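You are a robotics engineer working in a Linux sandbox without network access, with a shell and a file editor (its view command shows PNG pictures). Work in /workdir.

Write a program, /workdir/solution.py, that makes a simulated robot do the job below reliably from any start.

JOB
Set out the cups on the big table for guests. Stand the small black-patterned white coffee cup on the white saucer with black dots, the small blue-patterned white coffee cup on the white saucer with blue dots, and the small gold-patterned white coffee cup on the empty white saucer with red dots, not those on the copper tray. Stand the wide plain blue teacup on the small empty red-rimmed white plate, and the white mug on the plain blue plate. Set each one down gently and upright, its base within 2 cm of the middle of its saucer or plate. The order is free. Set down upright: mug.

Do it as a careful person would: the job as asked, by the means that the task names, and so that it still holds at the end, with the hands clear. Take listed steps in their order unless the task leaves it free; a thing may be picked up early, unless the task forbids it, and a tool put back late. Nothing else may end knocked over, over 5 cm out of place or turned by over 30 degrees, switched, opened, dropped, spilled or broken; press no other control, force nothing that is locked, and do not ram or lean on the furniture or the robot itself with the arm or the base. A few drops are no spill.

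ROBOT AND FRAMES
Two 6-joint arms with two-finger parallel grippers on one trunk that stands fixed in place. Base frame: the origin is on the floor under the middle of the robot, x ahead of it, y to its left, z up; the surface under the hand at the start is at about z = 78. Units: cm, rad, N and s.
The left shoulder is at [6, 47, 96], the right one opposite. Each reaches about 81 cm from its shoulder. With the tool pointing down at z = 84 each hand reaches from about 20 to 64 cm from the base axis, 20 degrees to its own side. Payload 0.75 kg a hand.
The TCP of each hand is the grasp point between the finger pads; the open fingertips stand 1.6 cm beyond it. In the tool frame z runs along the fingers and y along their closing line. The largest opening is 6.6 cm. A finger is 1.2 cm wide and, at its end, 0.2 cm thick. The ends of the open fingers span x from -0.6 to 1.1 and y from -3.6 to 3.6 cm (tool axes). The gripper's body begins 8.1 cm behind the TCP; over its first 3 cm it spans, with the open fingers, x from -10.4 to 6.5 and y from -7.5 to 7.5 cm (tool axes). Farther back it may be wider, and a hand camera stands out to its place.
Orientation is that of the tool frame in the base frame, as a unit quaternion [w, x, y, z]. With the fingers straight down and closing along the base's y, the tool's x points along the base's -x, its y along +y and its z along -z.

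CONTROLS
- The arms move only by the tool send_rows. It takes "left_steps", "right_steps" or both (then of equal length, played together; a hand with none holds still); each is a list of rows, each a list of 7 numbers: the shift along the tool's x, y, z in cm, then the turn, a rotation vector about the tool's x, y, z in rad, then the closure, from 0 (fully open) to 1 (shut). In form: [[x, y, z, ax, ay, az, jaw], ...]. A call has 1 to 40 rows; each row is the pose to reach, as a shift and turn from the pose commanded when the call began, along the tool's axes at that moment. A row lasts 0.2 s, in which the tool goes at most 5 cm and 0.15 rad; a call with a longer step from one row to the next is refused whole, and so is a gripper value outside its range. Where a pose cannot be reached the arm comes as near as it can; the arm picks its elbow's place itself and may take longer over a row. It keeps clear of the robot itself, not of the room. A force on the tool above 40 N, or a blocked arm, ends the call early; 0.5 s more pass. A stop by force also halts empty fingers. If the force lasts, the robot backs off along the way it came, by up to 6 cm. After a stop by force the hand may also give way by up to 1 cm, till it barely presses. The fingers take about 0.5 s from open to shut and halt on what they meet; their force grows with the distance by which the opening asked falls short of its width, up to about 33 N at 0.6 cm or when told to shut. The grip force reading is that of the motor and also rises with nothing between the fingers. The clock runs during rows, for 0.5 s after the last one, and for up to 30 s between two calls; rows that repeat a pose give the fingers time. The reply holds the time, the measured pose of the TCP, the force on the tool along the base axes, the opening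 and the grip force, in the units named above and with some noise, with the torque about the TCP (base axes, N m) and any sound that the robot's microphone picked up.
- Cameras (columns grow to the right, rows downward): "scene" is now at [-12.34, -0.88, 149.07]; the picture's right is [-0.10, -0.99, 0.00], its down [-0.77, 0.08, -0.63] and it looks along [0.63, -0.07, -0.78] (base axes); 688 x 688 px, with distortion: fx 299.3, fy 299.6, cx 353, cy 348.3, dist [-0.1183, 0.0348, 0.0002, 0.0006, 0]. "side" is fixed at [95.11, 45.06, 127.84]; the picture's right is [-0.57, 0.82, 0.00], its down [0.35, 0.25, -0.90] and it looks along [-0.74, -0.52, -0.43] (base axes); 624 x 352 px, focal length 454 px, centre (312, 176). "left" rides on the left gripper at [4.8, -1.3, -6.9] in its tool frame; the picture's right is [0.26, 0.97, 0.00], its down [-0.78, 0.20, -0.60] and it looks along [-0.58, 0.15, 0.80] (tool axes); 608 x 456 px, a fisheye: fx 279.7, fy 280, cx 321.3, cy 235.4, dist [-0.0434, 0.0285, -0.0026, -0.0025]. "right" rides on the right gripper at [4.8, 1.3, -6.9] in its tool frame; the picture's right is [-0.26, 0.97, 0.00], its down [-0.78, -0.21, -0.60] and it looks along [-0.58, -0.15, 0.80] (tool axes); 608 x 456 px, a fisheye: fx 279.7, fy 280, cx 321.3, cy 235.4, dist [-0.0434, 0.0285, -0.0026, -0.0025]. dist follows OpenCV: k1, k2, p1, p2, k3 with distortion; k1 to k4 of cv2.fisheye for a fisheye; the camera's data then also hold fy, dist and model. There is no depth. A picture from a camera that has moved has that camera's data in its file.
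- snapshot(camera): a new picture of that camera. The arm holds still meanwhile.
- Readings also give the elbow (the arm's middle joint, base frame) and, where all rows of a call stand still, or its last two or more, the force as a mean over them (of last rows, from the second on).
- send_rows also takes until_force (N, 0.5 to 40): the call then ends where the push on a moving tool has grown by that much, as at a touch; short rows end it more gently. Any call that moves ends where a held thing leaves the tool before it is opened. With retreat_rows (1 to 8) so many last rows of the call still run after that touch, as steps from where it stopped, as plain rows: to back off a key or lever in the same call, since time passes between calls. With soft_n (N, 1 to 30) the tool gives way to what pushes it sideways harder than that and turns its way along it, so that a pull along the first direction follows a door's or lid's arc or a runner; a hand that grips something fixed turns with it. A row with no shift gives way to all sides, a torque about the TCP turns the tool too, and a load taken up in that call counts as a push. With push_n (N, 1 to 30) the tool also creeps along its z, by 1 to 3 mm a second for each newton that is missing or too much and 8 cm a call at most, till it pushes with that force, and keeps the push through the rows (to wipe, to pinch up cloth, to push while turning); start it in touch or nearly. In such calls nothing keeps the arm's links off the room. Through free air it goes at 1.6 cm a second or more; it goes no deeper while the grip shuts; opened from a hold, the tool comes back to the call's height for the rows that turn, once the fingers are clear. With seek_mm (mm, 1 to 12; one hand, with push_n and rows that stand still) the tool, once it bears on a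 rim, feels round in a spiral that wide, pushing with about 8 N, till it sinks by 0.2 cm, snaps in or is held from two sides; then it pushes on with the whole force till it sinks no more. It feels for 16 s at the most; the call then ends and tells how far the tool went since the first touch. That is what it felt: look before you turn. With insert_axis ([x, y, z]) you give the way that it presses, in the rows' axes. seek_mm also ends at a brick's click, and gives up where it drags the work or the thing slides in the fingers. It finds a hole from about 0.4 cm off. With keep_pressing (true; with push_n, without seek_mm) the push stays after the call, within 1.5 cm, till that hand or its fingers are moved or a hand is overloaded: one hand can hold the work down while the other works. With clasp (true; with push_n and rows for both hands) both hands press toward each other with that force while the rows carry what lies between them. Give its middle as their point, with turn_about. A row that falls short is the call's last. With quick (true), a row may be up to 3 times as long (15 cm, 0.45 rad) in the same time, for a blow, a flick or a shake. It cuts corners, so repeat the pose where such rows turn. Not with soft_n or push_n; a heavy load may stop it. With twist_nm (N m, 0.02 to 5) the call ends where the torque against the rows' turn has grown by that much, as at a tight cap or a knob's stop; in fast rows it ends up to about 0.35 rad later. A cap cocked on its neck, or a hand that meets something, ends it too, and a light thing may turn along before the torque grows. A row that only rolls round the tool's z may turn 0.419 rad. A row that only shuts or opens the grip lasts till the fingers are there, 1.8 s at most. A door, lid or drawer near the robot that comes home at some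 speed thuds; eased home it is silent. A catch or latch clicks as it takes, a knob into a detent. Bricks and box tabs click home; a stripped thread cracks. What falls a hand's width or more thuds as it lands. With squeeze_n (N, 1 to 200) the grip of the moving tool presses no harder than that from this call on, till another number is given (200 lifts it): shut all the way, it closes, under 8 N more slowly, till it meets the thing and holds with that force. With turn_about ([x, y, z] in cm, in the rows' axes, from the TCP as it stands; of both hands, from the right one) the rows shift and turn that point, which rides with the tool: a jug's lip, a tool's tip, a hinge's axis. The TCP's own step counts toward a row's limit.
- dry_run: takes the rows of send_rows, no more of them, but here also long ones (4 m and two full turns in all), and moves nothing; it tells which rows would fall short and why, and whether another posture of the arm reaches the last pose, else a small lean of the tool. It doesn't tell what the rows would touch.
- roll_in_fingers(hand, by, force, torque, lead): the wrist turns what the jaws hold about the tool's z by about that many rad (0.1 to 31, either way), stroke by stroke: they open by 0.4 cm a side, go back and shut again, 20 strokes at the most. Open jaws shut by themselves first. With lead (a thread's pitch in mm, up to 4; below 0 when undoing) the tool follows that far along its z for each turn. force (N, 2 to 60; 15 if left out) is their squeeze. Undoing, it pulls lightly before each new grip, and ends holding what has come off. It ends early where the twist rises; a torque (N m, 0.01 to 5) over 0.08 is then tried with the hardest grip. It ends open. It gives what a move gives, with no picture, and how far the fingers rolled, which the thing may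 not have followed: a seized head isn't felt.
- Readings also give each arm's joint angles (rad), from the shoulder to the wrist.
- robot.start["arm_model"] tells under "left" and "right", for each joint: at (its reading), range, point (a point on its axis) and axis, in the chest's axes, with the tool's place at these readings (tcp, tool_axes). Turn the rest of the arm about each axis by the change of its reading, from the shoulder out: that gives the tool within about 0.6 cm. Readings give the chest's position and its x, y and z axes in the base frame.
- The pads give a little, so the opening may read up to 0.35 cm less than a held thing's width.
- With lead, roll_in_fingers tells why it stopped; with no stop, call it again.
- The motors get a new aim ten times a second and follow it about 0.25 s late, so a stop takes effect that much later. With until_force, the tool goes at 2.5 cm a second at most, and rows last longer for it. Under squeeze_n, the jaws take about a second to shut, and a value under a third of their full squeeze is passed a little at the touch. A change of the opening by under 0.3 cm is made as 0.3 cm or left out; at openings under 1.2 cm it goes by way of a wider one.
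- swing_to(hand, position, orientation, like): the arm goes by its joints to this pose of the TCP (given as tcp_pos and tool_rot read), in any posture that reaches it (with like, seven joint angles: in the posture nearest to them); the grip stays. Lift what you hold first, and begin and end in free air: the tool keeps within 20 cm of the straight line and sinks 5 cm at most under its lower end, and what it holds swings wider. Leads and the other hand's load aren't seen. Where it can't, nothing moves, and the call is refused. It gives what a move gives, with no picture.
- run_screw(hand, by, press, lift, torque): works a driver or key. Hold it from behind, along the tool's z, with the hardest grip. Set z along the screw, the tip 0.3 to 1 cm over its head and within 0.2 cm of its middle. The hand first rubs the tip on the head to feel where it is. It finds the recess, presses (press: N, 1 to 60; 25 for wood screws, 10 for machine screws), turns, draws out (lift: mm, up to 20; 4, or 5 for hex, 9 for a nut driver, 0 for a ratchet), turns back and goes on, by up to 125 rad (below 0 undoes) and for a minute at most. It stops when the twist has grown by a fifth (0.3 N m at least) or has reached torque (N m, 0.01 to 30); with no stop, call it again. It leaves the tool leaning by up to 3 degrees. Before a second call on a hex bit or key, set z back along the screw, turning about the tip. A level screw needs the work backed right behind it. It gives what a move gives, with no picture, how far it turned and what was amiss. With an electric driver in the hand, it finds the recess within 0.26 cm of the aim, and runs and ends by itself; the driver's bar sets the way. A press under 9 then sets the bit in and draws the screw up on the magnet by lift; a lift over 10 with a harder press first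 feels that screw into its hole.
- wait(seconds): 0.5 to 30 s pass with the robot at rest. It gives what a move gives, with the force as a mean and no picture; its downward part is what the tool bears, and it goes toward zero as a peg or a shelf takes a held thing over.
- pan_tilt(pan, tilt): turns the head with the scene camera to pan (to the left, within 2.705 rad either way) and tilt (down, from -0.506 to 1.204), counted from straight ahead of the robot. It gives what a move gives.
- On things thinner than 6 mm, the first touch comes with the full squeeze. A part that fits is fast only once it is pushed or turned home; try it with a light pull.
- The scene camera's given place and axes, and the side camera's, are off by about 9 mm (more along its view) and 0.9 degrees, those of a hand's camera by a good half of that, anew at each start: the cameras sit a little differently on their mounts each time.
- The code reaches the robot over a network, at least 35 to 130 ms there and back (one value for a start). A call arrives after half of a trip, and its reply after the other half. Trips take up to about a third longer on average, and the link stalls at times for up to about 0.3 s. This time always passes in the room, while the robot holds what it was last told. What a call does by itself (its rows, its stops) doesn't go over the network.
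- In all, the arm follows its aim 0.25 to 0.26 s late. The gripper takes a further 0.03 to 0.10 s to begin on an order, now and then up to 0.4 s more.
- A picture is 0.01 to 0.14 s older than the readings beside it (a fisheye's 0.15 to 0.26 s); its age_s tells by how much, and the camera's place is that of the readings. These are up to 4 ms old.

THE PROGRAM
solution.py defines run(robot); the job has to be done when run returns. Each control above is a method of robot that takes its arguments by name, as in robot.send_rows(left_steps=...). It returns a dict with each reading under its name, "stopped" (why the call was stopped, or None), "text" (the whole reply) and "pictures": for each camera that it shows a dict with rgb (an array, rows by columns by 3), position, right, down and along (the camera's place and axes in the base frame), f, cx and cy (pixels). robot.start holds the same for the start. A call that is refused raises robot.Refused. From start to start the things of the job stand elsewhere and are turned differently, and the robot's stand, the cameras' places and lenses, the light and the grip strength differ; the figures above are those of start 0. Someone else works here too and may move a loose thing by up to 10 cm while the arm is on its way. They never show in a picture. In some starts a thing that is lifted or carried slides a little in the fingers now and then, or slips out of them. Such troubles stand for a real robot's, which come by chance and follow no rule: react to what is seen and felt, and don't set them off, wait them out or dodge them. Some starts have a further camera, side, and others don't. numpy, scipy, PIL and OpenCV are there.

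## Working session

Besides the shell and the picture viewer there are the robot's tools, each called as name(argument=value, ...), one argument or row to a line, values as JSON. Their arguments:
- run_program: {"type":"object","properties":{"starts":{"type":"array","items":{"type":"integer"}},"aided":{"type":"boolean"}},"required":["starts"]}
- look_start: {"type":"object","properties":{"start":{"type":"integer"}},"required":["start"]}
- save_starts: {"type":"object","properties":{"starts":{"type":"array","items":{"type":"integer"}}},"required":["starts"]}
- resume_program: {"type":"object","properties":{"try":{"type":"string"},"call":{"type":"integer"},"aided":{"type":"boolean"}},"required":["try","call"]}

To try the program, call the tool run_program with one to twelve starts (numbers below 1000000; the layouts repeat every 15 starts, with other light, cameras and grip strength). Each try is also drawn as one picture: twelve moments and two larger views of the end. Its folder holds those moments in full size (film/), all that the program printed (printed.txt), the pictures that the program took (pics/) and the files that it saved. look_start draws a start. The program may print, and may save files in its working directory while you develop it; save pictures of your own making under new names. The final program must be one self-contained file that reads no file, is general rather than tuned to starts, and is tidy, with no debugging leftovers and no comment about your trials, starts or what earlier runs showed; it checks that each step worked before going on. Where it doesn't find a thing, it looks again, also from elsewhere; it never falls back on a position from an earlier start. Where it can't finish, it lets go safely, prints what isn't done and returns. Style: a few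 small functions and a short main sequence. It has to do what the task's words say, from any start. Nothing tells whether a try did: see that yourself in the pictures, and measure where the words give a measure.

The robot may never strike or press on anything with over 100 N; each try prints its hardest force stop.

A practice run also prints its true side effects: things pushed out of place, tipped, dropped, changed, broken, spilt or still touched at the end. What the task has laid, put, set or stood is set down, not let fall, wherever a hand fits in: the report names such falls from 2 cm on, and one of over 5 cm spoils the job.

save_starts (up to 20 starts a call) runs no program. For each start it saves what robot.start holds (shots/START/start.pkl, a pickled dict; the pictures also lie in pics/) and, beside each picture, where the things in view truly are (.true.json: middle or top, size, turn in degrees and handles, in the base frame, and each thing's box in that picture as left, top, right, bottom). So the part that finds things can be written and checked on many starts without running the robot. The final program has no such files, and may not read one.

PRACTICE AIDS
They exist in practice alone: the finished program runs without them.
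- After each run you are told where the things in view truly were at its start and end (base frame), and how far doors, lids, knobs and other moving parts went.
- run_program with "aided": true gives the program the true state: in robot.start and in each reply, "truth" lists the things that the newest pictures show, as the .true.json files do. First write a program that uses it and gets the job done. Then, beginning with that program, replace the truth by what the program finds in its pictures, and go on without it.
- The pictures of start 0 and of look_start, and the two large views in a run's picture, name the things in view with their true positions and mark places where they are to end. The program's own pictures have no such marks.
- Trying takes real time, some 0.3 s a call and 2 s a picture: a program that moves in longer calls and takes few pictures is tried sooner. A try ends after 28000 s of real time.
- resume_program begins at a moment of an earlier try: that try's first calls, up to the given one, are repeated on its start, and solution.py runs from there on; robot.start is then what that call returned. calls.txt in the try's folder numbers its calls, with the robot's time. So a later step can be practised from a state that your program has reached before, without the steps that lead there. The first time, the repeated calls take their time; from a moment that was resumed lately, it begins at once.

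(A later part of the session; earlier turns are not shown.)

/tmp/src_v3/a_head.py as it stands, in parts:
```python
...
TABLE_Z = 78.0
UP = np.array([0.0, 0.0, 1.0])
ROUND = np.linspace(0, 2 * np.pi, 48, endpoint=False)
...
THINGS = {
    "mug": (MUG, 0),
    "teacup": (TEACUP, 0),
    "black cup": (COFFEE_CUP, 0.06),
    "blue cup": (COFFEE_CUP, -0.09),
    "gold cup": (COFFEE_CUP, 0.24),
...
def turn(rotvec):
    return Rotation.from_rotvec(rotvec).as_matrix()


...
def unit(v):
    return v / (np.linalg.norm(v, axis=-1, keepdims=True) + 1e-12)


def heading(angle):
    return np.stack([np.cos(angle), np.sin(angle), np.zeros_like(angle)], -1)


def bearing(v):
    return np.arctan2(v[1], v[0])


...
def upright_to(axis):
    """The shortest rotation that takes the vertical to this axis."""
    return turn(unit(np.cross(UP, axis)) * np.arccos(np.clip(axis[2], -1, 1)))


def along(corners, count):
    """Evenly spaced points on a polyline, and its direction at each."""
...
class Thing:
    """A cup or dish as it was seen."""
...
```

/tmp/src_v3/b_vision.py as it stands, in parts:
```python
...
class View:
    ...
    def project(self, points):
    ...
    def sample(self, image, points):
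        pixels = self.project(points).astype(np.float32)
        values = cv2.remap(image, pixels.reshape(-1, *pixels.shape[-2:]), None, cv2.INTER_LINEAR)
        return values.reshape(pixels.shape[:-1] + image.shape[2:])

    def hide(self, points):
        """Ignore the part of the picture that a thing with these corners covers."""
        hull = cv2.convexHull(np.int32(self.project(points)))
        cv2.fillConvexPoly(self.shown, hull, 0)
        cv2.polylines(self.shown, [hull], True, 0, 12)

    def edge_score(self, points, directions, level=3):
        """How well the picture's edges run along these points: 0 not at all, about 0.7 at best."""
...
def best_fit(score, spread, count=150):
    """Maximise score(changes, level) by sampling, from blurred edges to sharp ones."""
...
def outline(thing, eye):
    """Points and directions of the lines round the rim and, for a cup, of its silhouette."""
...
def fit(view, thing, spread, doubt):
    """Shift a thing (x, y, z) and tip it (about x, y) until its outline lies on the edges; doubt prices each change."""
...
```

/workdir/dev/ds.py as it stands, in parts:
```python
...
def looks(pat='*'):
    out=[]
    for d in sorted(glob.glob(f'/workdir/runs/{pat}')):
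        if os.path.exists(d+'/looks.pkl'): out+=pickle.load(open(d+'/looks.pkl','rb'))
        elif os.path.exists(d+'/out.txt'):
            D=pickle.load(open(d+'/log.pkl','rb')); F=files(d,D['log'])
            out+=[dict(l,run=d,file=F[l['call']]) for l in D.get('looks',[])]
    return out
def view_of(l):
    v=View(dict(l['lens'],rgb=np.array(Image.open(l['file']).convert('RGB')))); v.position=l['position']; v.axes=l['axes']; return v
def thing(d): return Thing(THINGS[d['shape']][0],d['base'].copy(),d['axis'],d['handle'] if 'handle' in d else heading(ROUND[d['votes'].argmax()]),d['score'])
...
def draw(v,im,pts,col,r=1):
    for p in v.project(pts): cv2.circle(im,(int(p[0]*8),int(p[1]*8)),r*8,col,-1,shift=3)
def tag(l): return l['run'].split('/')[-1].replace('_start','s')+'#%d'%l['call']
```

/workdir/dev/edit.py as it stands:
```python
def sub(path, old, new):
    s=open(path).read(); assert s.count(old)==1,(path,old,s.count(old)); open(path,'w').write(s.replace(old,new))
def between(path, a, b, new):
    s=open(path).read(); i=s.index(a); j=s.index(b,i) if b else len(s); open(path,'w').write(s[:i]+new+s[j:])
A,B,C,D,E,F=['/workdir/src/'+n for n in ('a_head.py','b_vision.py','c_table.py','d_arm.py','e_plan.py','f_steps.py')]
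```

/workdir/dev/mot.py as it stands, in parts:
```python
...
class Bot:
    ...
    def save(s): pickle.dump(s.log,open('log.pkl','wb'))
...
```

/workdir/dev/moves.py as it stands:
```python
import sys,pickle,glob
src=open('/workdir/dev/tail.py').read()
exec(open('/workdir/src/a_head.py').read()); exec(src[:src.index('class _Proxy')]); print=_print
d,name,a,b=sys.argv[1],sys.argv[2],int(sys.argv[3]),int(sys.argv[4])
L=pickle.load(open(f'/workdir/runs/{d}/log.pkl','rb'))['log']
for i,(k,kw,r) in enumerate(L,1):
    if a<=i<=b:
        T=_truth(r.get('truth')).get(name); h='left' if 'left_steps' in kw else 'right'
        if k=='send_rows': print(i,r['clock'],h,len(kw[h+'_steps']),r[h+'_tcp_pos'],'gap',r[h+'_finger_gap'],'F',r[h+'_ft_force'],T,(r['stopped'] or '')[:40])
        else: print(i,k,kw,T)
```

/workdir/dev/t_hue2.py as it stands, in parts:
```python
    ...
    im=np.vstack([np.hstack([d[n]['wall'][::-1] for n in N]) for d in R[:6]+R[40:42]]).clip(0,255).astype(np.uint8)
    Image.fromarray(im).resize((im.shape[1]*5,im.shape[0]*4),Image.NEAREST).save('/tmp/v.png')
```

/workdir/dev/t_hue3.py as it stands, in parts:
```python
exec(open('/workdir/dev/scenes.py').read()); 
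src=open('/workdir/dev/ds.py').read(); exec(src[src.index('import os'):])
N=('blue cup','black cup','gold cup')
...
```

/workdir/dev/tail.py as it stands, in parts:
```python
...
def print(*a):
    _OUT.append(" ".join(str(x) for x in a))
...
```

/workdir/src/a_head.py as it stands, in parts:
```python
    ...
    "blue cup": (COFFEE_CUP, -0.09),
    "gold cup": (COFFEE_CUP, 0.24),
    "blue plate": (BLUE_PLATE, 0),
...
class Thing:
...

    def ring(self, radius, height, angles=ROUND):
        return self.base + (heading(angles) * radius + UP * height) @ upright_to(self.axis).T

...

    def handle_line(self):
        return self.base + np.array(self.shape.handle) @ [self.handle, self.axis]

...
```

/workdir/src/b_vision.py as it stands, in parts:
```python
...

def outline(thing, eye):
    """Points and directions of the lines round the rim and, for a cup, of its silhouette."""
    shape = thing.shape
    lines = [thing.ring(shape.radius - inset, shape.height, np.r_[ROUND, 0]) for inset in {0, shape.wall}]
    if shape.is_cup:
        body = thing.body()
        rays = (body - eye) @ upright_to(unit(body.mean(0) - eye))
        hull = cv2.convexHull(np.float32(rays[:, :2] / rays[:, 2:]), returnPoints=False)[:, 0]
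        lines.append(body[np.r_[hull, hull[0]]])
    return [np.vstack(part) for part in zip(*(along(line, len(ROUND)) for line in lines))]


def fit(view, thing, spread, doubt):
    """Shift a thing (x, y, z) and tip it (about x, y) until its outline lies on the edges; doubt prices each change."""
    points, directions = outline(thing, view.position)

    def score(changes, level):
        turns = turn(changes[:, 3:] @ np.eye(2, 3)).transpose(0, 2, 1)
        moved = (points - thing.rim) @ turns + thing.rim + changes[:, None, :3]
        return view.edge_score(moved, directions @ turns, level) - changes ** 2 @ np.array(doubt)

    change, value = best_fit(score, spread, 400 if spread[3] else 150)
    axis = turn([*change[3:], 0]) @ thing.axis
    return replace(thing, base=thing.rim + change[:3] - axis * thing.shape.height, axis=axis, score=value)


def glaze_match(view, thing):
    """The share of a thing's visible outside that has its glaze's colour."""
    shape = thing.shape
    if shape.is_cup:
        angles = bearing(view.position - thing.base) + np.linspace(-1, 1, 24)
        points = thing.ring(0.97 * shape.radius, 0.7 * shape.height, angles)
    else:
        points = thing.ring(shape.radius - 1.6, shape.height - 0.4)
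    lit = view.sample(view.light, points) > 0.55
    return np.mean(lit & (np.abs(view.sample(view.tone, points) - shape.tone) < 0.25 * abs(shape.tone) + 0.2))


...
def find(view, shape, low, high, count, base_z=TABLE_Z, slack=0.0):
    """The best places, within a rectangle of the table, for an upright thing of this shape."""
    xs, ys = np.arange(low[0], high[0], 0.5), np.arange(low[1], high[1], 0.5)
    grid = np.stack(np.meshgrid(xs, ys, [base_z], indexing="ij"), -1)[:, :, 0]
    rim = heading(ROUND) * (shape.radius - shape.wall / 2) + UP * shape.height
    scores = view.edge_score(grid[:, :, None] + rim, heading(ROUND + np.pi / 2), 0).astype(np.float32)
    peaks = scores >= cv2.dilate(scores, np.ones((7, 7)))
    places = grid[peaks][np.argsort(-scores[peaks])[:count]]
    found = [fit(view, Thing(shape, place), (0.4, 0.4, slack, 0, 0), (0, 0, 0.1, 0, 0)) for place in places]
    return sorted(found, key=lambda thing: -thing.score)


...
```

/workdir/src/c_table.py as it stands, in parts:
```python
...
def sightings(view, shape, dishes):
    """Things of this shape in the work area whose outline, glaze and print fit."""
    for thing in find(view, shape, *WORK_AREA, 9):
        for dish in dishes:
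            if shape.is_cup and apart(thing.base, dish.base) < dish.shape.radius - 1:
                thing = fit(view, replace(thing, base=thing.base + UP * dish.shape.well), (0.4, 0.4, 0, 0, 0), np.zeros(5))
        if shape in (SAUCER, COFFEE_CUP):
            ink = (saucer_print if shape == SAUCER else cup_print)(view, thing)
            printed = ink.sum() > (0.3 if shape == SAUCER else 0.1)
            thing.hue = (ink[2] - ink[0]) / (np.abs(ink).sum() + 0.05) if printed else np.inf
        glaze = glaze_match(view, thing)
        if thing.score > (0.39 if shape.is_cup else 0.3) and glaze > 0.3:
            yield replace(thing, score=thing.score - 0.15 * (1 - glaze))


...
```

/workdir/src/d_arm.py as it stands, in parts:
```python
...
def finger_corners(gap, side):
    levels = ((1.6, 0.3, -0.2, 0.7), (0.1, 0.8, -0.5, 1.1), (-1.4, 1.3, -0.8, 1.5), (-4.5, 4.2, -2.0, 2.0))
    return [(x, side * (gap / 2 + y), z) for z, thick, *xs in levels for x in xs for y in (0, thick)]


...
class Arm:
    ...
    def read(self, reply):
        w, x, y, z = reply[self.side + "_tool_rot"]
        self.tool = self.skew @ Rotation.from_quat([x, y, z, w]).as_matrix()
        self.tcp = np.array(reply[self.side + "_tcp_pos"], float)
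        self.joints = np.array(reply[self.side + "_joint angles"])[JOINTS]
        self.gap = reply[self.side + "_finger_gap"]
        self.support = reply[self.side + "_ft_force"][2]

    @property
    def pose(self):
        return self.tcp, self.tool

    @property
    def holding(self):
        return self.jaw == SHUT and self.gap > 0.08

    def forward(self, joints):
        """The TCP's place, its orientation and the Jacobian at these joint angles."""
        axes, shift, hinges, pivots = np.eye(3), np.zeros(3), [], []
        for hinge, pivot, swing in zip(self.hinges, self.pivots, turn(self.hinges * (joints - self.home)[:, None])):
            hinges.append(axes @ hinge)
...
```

```bash
cd /workdir && grep "TRUTH\|tipped\|STOP" runs/014_start46/out.txt | cut -c1-170 | head; python3 dev/moves.py 014_start46 "black cup" 20 34 | cut -c1-170; cat > /tmp/m.py <<'E'
exec(open('/workdir/dev/ds.py').read())
L=[l for l in looks('014*') if l.get('fallen') and l['truth'][l['name']][2]>10 and l['truth'][l['name']][0][2]>70]
print(len(L))
ims=[]
for l in L[::3]:
    im=np.array(Image.open(l['file']).convert('RGB')); cv2.putText(im,tag(l)+' '+l['name']+' %d'%l['truth'][l['name']][2],(5,30),0,0.9,(255,255,0),2); ims.append(cv2.resize(im,(400,300),interpolation=cv2.INTER_AREA))
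while len(ims)%4: ims.append(ims[0]*0)
Image.fromarray(np.vstack([np.hstack(ims[i:i+4]) for i in range(0,len(ims),4)])).save('/tmp/v.png')
E
python3 /tmp/m.py
```

```text
tipped black cup (array([  770.1, -1947.6, -6003.7]), 156.0, 100)
tipped teacup (array([ 21.25, -35.12,  75.6 ]), -65.0, 7)
tipped mug (array([39.2 , 23.  , 78.95]), -101.0, 65)
20 49.5 right 4 [32.01, -3.59, 82.22] gap 0.53 F [1.5, 1.1, 7.0] (array([29.22, -3.48, 78.2 ]), -165.0, 4) 
21 51.5 right 7 [31.88, -3.68, 85.84] gap 0.53 F [-0.8, -0.4, -9.6] (array([29.12, -3.58, 81.8 ]), -165.0, 4) 
22 snapshot {'camera': 'right'} (array([29.12, -3.58, 81.8 ]), -165.0, 4)
23 53.5 right 3 [31.94, -3.78, 88.39] gap 0.53 F [-0.2, -1.5, -11.1] (array([29.12, -3.68, 84.4 ]), -165.0, 4) 
24 54.5 right 2 [31.95, -5.0, 88.45] gap 0.53 F [12.7, 18.0, -2.0] (array([29.12, -4.88, 84.4 ]), -165.0, 4) 
25 57.0 right 9 [32.04, -4.77, 88.47] gap 0.49 F [-16.0, -12.5, -0.1] (array([28.3, -4.8, 86.5]), -157.0, 42) 
26 59.5 right 4 [32.08, -4.8, 88.47] gap 3.29 F [-4.2, -4.5, -0.5] (array([  770.1, -1947.6, -6003.7]), 156.0, 100) 
27 61.1 right 5 [32.03, -4.83, 91.58] gap 3.29 F [-3.4, -0.6, -8.7] (array([  770.1, -1947.6, -6003.7]), 156.0, 100) 
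28 65.2 right 17 [22.82, -42.01, 100.14] gap 3.29 F [10.1, 3.6, 4.2] (array([  770.1, -1947.6, -6003.7]), 156.0, 100) 
29 pan_tilt {'pan': 0.0, 'tilt': 0.95} (array([  770.1, -1947.6, -6003.7]), 156.0, 100)
30 snapshot {'camera': 'scene'} (array([  770.1, -1947.6, -6003.7]), 156.0, 100)
31 pan_tilt {'pan': 0.3, 'tilt': 0.95} (array([  770.1, -1947.6, -6003.7]), 156.0, 100)
32 snapshot {'camera': 'scene'} (array([  770.1, -1947.6, -6003.7]), 156.0, 100)
33 pan_tilt {'pan': -0.3, 'tilt': 0.95} (array([  770.1, -1947.6, -6003.7]), 156.0, 100)
34 snapshot {'camera': 'scene'} (array([  770.1, -1947.6, -6003.7]), 156.0, 100)
30
```

View /tmp/v.png

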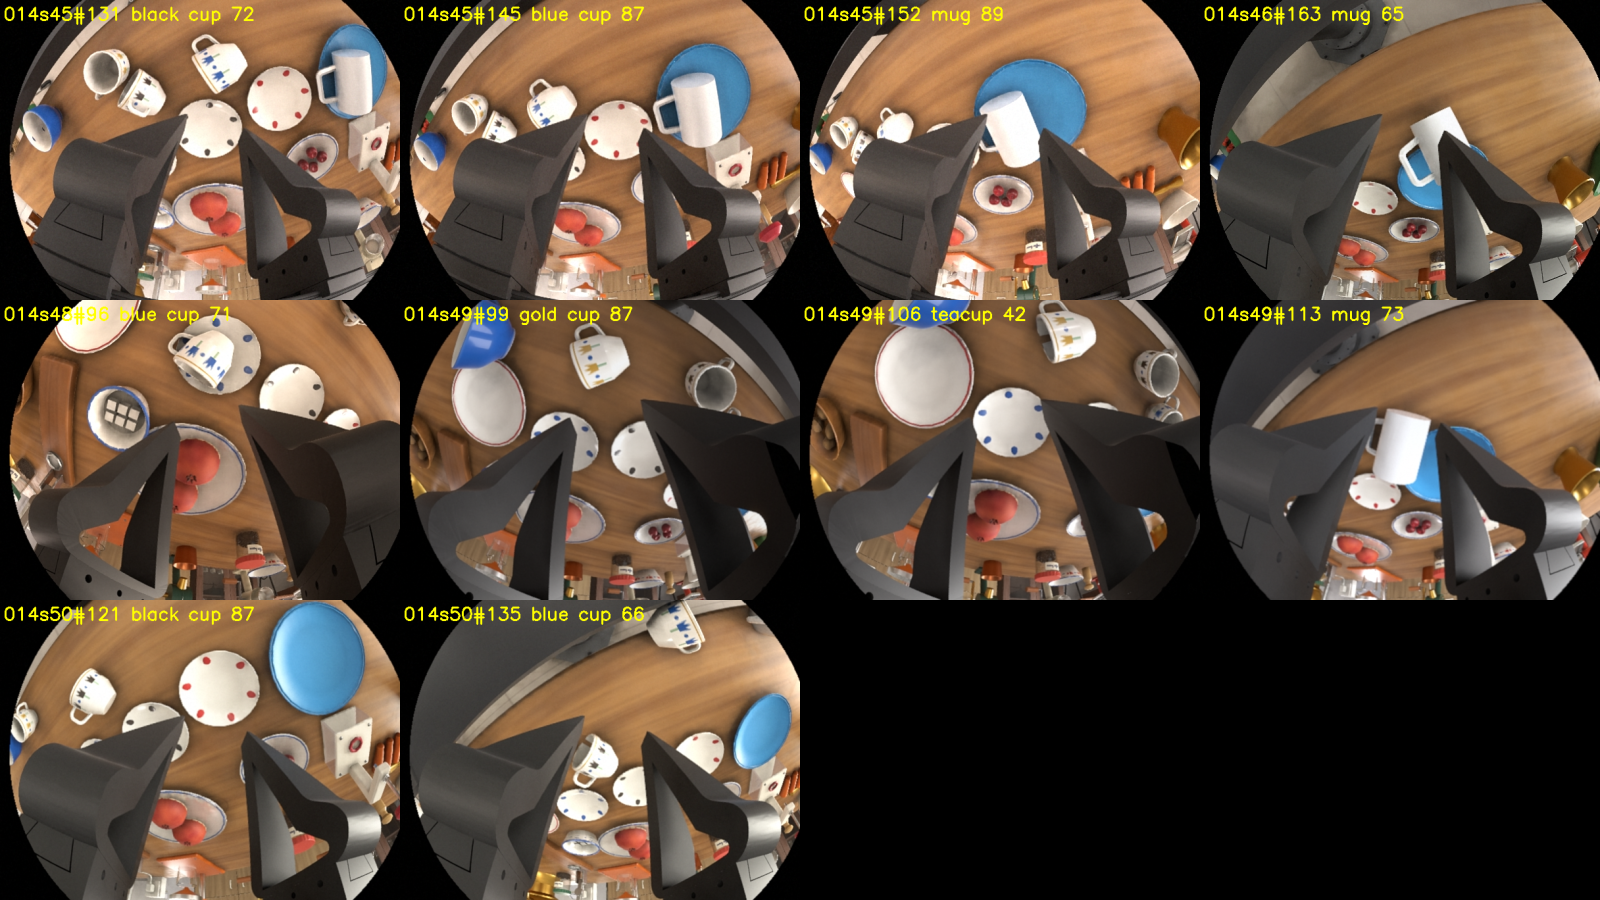

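```bash
cd /workdir && export OMP_NUM_THREADS=1 OPENBLAS_NUM_THREADS=1 && python3 - <<'E'
exec(open('/workdir/dev/edit.py').read())
sub(A,'''    def ring(self''','''    @property
    def middle(self):
        return self.base + self.axis * self.shape.height / 2

    def ring(self''')
sub(A,'''    def handle_line(self):''','''    def lowest(self):
        return self.body()[:, 2].min()

    def handle_line(self):''')
between(B,'def outline','def fit(','''def outline(thing, eye):
    """Points and directions of the lines round the end that faces the eye and, for a cup, of its silhouette."""
    shape = thing.shape
    rim = {(shape.radius - inset, shape.height) for inset in (0, shape.wall)}
    lines = [thing.ring(*ring, np.r_[ROUND, 0]) for ring in (rim if (eye - thing.rim) @ thing.axis > 0 else ())]
    if (eye - thing.base) @ thing.axis < 0:
        lines.append(thing.ring(*shape.profile[0], np.r_[ROUND, 0]))
    if shape.is_cup:
        body = thing.body()
        rays = (body - eye) @ upright_to(unit(body.mean(0) - eye))
        hull = cv2.convexHull(np.float32(rays[:, :2] / rays[:, 2:]), returnPoints=False)[:, 0]
        lines.append(body[np.r_[hull, hull[0]]])
    return [np.vstack(part) for part in zip(*(along(line, len(ROUND)) for line in lines))]


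''')
sub(B,'''    """Shift a thing (x, y, z) and tip it (about x, y) until its outline lies on the edges; doubt prices each change."""
    points, directions = outline(thing, view.position)
''','''    """Shift a thing (x, y, z) and tip it (two ways) until its outline lies on the edges; doubt prices each change."""
    points, directions = outline(thing, view.position)
    hinges = upright_to(thing.axis).T[:2]
''')
sub(B,'turn(changes[:, 3:] @ np.eye(2, 3))','turn(changes[:, 3:] @ hinges)')
sub(B,'turn([*change[3:], 0]) @ thing.axis','turn(change[3:] @ hinges) @ thing.axis')
E
cat > dev/t_fallen.py <<'E'
import sys,time
exec(open('/workdir/dev/ds.py').read()); exec(open('/workdir/src/d_arm.py').read())
exec(open('/workdir/dev/fallen.py').read())
L=[l for l in looks('014*') if l.get('fallen') and l['truth'][l['name']][2]>10 and l['truth'][l['name']][0][2]>70]
L+=[dict(l,name='gold cup') for l in looks('013_start34') if l['call']==161]
rng=np.random.default_rng(0); ims=[]
for l in L:
    c,yaw,tilt=l['truth'][l['name']]; shape=THINGS[l['name']][0]; c=c+UP*shape.height/2
    v=view_of(l); im=np.array(Image.open(l['file']).convert('RGB'))
    for side in (-1,1): v.hide(l['tcp']+np.array(finger_corners(l['gap'],side))@l['tool'].T)
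    vis=v.sample(v.shown,c+heading(ROUND)*2.5).mean()
    if vis<0.75: continue
    t0=time.time(); t=find_fallen(v,shape,c+rng.normal(0,1,3),3)
    off={8.5:1.6,6.2:1.3,5.2:0.85}[shape.height]
    print(tag(l),l['name'],'vis %.2f score %.2f tilt %.0f/%d'%(vis,t.score,np.degrees(t.tilt),tilt),'err',t.middle+off*t.handle-c,'handle %.0f/%.0f'%(np.degrees(bearing(t.handle)),yaw),'axis %.0f'%np.degrees(bearing(t.axis)),'%.1fs'%(time.time()-t0))
    draw(v,im,outline(t,v.position)[0],(0,255,0)); draw(v,im,t.handle_line(),(255,0,255),2); draw(v,im,t.rim[None],(255,0,0),3)
    u=np.clip(v.project(c[None])[0].astype(int),[110,100],[498,356]); im=im[u[1]-100:u[1]+100,u[0]-110:u[0]+110].copy()
    cv2.putText(im,tag(l),(3,14),0,0.45,(255,255,0),1); ims.append(im)
while len(ims)%6: ims.append(ims[0]*0)
Image.fromarray(np.vstack([np.hstack(ims[i:i+6]) for i in range(0,len(ims),6)])).save('/tmp/v.png')
E
cat > dev/fallen.py <<'E'
def with_handle(view, cup):
    """A fallen cup with its handle on the side where glaze shows beside its body."""
    line = along(cup.shape.handle, 20)[0]
    points = np.array([cup.ring(r, z) for r, z in line])
    glaze = np.clip(view.sample(view.tone, points) / cup.shape.tone, 0, 1)
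    ways = unit(cup.ring(1, 0) - cup.base)
    votes = (glaze * view.sample(view.shown, points)).mean(0) - 2 * np.abs(ways[:, 2] + 0.3 * np.sin(cup.tilt)) 
    return replace(cup, handle=ways[votes.argmax()], score=cup.score + 0.1 * votes.max())

def find_fallen(view, shape, place, reach):
    steps = np.arange(-reach, reach + 0.1, 0.6)
    shifts = np.array(list(itertools.product(steps, steps, [0])))
    guesses = []
    for tilt, way in itertools.product((0.4, 0.8, 1.2, 1.5), ROUND[::2]):
        cup = Thing(shape, place, turn(tilt * heading(way)) @ UP)
        cup.base = place + np.r_[(place - cup.middle)[:2], TABLE_Z + 0.3 - cup.lowest()]
        points, directions = outline(cup, view.position)
        scores = view.edge_score(points[::2] + shifts[:, None], directions[::2], 0)
        guesses.append(replace(cup, base=cup.base + shifts[scores.argmax()], score=scores.max()))
    found = sorted(guesses, key=lambda cup: -cup.score)[:8]
    for spread in (0.15, 0.06):
        found = [fit(view, cup, (0.4, 0.4, 0.4, spread, spread), (0, 0, 0.03, 0, 0)) for cup in found]
    return max((with_handle(view, cup) for cup in found), key=lambda cup: cup.score)
E
python3 dev/t_fallen.py
```

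```text
014s45#131 black cup vis 0.90 score 0.66 tilt 60/72 err [-0.46 -1.14 -1.69] handle -131/19 axis -53 2.7s
014s45#135 black cup vis 1.00 score 0.63 tilt 72/72 err [-0.3  -1.3  -1.23] handle -80/19 axis -160 2.4s
014s45#145 blue cup vis 0.80 score 0.49 tilt 55/87 err [ 1.31 -0.21  2.32] handle -127/-174 axis 154 2.7s
014s45#149 blue cup vis 1.00 score 0.52 tilt 32/87 err [ 0.49 -0.55  1.57] handle -33/-174 axis 42 3.0s
014s45#152 mug vis 0.80 score 0.68 tilt 89/89 err [ 0.16  3.14 -0.44] handle 87/-94 axis -3 2.1s
014s45#156 mug vis 1.00 score 0.74 tilt 90/89 err [-0.45  0.6  -0.58] handle 178/-94 axis 88 2.2s
014s46#167 mug vis 0.79 score 0.73 tilt 87/65 err [ 2.2   0.44 -1.73] handle 8/-101 axis 97 1.7s
014s48#96 blue cup vis 1.00 score 0.66 tilt 69/71 err [ 0.34  1.94 -0.53] handle 71/-99 axis -13 1.9s
014s48#98 blue cup vis 1.00 score 0.61 tilt 69/71 err [ 0.36  1.96 -0.37] handle 71/-99 axis -13 1.9s
014s48#100 blue cup vis 1.00 score 0.61 tilt 75/71 err [ 0.35  1.98 -0.3 ] handle 71/-99 axis -15 2.3s
014s49#99 gold cup vis 1.00 score 0.79 tilt 89/87 err [0.12 0.07 0.36] handle -136/-136 axis -47 2.5s
014s49#101 gold cup vis 1.00 score 0.78 tilt 89/87 err [0.13 0.13 0.31] handle -137/-136 axis -47 2.1s
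014s49#103 gold cup vis 1.00 score 0.80 tilt 89/87 err [ 0.04 -0.01  0.39] handle -136/-136 axis -47 2.5s
014s49#110 teacup vis 0.95 score 0.71 tilt 42/42 err [ 1.97 -0.24  0.66] handle -26/-149 axis -106 2.7s
014s49#113 mug vis 0.92 score 0.82 tilt 50/73 err [5.27 3.97 2.7 ] handle -142/-119 axis -65 2.5s
014s50#121 black cup vis 1.00 score 0.64 tilt 78/87 err [ 0.4  -0.19 -1.29] handle -74/-63 axis -159 2.7s
014s50#125 black cup vis 1.00 score 0.64 tilt 75/87 err [ 0.36 -0.11 -1.4 ] handle -74/-63 axis -158 2.2s
014s50#135 blue cup vis 1.00 score 0.68 tilt 69/66 err [-0.34 -0.07  0.36] handle 16/17 axis 97 2.4s
014s50#137 blue cup vis 1.00 score 0.65 tilt 66/66 err [-0.29  0.03  0.41] handle 17/17 axis 98 2.9s
014s50#139 blue cup vis 1.00 score 0.47 tilt 70/66 err [-0.82 -0.24  0.37] handle -177/17 axis 100 2.6s
013s34#161 gold cup vis 1.00 score 0.80 tilt 70/71 err [-0.22 -0.38  0.32] handle -121/-121 axis -36 2.8s
```

View /tmp/v.png

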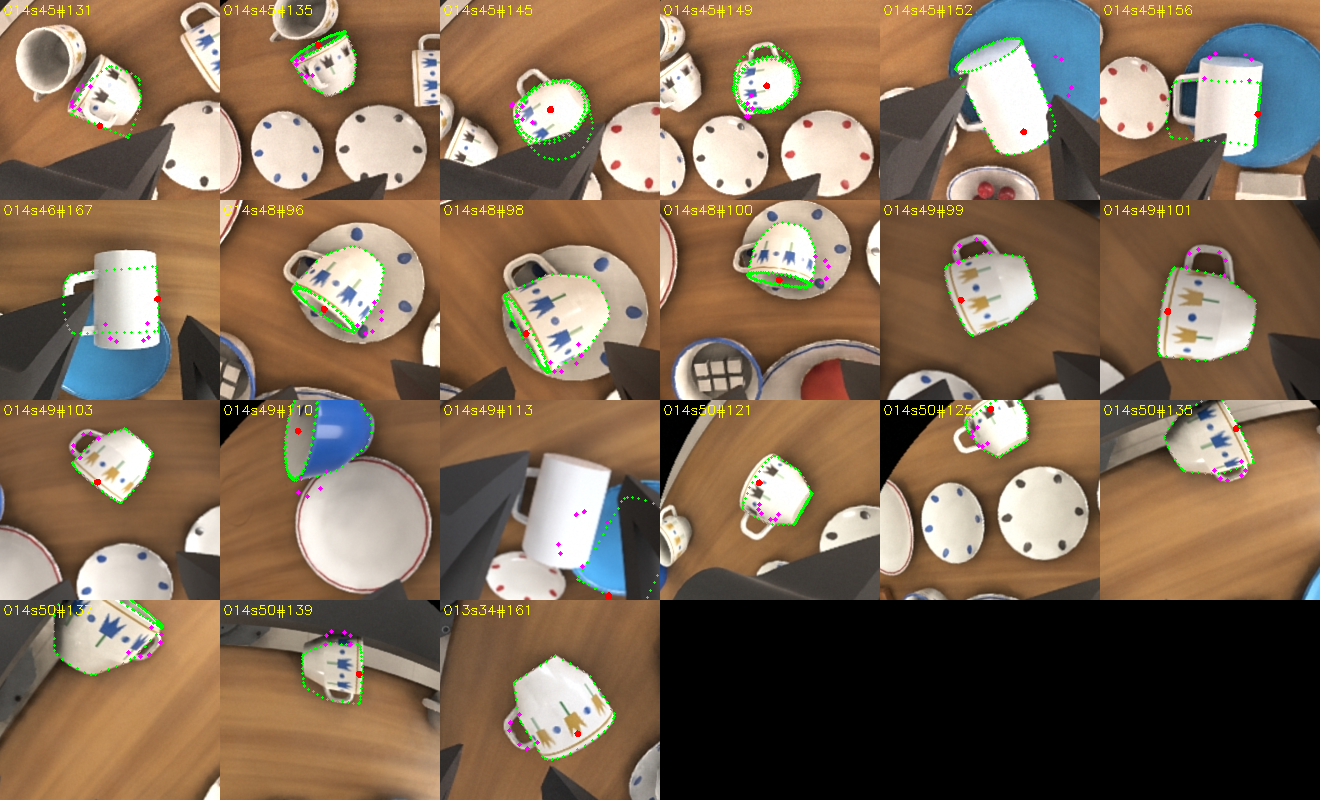

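```bash
cd /workdir && export OMP_NUM_THREADS=1 OPENBLAS_NUM_THREADS=1 && python3 - <<'E'
exec(open('/workdir/dev/edit.py').read())
between(B,'def fit(','def glaze_match','''def fit(views, thing, spread, doubt):
    """Shift a thing (x, y, z) and tip it (two ways) until its outline lies on the edges; doubt prices each change."""
    outlines = [(view, *outline(thing, view.position)) for view in views]
    hinges = upright_to(thing.axis).T[:2]

    def score(changes, level):
        turns, rims = turn(changes[:, 3:] @ hinges).transpose(0, 2, 1), thing.rim + changes[:, None, :3]
        scores = [view.edge_score((points - thing.rim) @ turns + rims, directions @ turns, level)
                  for view, points, directions in outlines]
        return np.mean(scores, 0) - changes ** 2 @ np.array(doubt)

    change, value = best_fit(score, spread, 400 if spread[3] else 150)
    axis = turn(change[3:] @ hinges) @ thing.axis
    return replace(thing, base=thing.rim + change[:3] - axis * thing.shape.height, axis=axis, score=value)


''')
sub(B,'fit(view, Thing(shape, place)','fit([view], Thing(shape, place)')
sub(C,'fit(view, replace','fit([view], replace')
sub(F,'fit(view, replace','fit([view], replace')
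E
cat > dev/t_fallen.py <<'E'
import sys,time
exec(open('/workdir/dev/ds.py').read()); exec(open('/workdir/src/d_arm.py').read())
exec(open('/workdir/dev/fallen.py').read())
L=[l for l in looks('014*') if l.get('fallen') and l['truth'][l['name']][2]>10 and l['truth'][l['name']][0][2]>70]
sets=[L[i:i+3] for i in range(0,len(L),3)]+[[dict(l,name='gold cup') for l in looks('013_start34') if l['call'] in (161,)]]
rng=np.random.default_rng(0); ims=[]
for S in sets:
    l=S[0]; c,yaw,tilt=l['truth'][l['name']]; shape=THINGS[l['name']][0]; c=c+UP*shape.height/2
    V=[]
    for l in S:
        v=view_of(l)
        for side in (-1,1): v.hide(l['tcp']+np.array(finger_corners(l['gap'],side))@l['tool'].T)
        V.append(v)
    vis=[v.sample(v.shown,c+heading(ROUND)*2.5).mean() for v in V]
    t0=time.time(); t=find_fallen(V,shape,c+rng.normal(0,1,3),float(sys.argv[1]))
    off={8.5:1.6,6.2:1.3,5.2:0.85}[shape.height]
    print(tag(S[0]),l['name'],'vis',np.array(vis),'score %.2f tilt %.0f/%d'%(t.score,np.degrees(t.tilt),tilt),'err',t.middle+off*t.handle-c,'handle %.0f/%.0f'%(np.degrees(bearing(t.handle)),yaw),'axis %.0f'%np.degrees(bearing(t.axis)),'%.1fs'%(time.time()-t0))
    for l,v in zip(S,V):
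        im=np.array(Image.open(l['file']).convert('RGB'))
        draw(v,im,outline(t,v.position)[0],(0,255,0)); draw(v,im,t.handle_line(),(255,0,255),2); draw(v,im,t.rim[None],(255,0,0),3)
        u=np.clip(v.project(c[None])[0].astype(int),[85,80],[523,376]); im=im[u[1]-80:u[1]+80,u[0]-85:u[0]+85].copy()
        cv2.putText(im,tag(l),(3,14),0,0.45,(255,255,0),1); ims.append(im)
while len(ims)%9: ims.append(ims[0]*0)
Image.fromarray(np.vstack([np.hstack(ims[i:i+9]) for i in range(0,len(ims),9)])).save('/tmp/v.png')
E
cat > dev/fallen.py <<'E'
def glazed(view, shape, points):
    """Per point: 1 where it shows this shape's glaze, -1 where it shows something else, 0 where it is hidden."""
    match = np.abs(view.sample(view.tone, points) - shape.tone) < 0.25 * abs(shape.tone) + 0.2
    return (2 * match - 1) * view.sample(view.shown, points)

def with_handle(views, cup):
    line, slopes = along(cup.shape.handle, 20)
    ways = unit(cup.ring(1, 0) - cup.base)
    frames = np.stack([ways, np.broadcast_to(cup.axis, ways.shape)], 1)
    points = cup.base + line @ frames
    votes = np.mean([view.edge_score(points, slopes @ frames, 1) + 0.2 * glazed(view, cup.shape, points).mean(1) for view in views], 0)
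    votes -= points[..., 2].min(1) < TABLE_Z - 0.5
    core = np.vstack([cup.ring(0.8 * r, 0.8 * z + 0.1 * cup.shape.height) for r, z in cup.shape.profile])
    filled = np.mean([glazed(view, cup.shape, core) for view in views])
    return replace(cup, handle=ways[votes.argmax()], score=cup.score + 0.3 * votes.max() + 0.3 * (filled - 1))

def find_fallen(views, shape, place, reach):
    steps = np.arange(-reach, reach + 0.1, 0.6)
    shifts = np.array(list(itertools.product(steps, steps, [0.3, 1.1])))
    guesses = []
    for tilt, way in itertools.product((0.4, 0.8, 1.2, 1.5), ROUND[::2]):
        cup = Thing(shape, place, turn(tilt * heading(way)) @ UP)
        cup.base = place + np.r_[(place - cup.middle)[:2], TABLE_Z - cup.lowest()]
        outlines = [(view, *outline(cup, view.position)) for view in views]
        scores = sum(view.edge_score(points[::2] + shifts[:, None], directions[::2], 0) for view, points, directions in outlines)
        guesses.append(replace(cup, base=cup.base + shifts[scores.argmax()], score=scores.max()))
    found = sorted(guesses, key=lambda cup: -cup.score)[:10]
    for spread in (0.15, 0.06):
        found = [fit(views, cup, (0.4, 0.4, 0.4, spread, spread), np.zeros(5)) for cup in found]
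    return max((with_handle(views, cup) for cup in found), key=lambda cup: cup.score)
E
python3 dev/t_fallen.py 3
```

```text
014s45#131 black cup vis [0.9  0.29 1.  ] score 0.54 tilt 76/72 err [-0.04 -0.68 -0.87] handle 20/19 axis -157 8.7s
014s45#145 blue cup vis [0.8  0.35 1.  ] score 0.58 tilt 88/87 err [ 0.15 -0.34 -0.45] handle -174/-174 axis -84 9.5s
014s45#152 mug vis [0.8  0.44 1.  ] score 0.61 tilt 89/89 err [-0.01  0.18 -0.35] handle -93/-94 axis -3 7.5s
014s46#163 mug vis [0.48 0.   0.79] score 0.60 tilt 61/65 err [ 0.05 -0.09 -0.07] handle -99/-101 axis 6 7.4s
014s48#96 blue cup vis [1. 1. 1.] score 0.46 tilt 58/71 err [ 0.46  0.56 -0.36] handle -109/-99 axis -24 8.8s
014s49#99 gold cup vis [1. 1. 1.] score 0.86 tilt 88/87 err [0.07 0.03 0.67] handle -137/-136 axis -47 8.8s
014s49#106 teacup vis [0.33 0.   0.95] score 0.39 tilt 73/42 err [1.29 0.97 1.  ] handle -21/-149 axis -92 7.9s
014s49#113 mug vis [0.92 0.46 0.61] score 0.49 tilt 73/73 err [0.19 0.15 0.04] handle -116/-119 axis -40 8.1s
014s50#121 black cup vis [1. 0. 1.] score 0.40 tilt 78/87 err [ 0.5   0.06 -0.5 ] handle -61/-63 axis -159 9.1s
014s50#135 blue cup vis [1. 1. 1.] score 0.68 tilt 66/66 err [-0.33 -0.01  0.52] handle 17/17 axis 97 8.6s
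013s34#161 gold cup vis [1.] score 0.85 tilt 70/71 err [-0.22 -0.38  0.32] handle -121/-121 axis -36 2.9s
```

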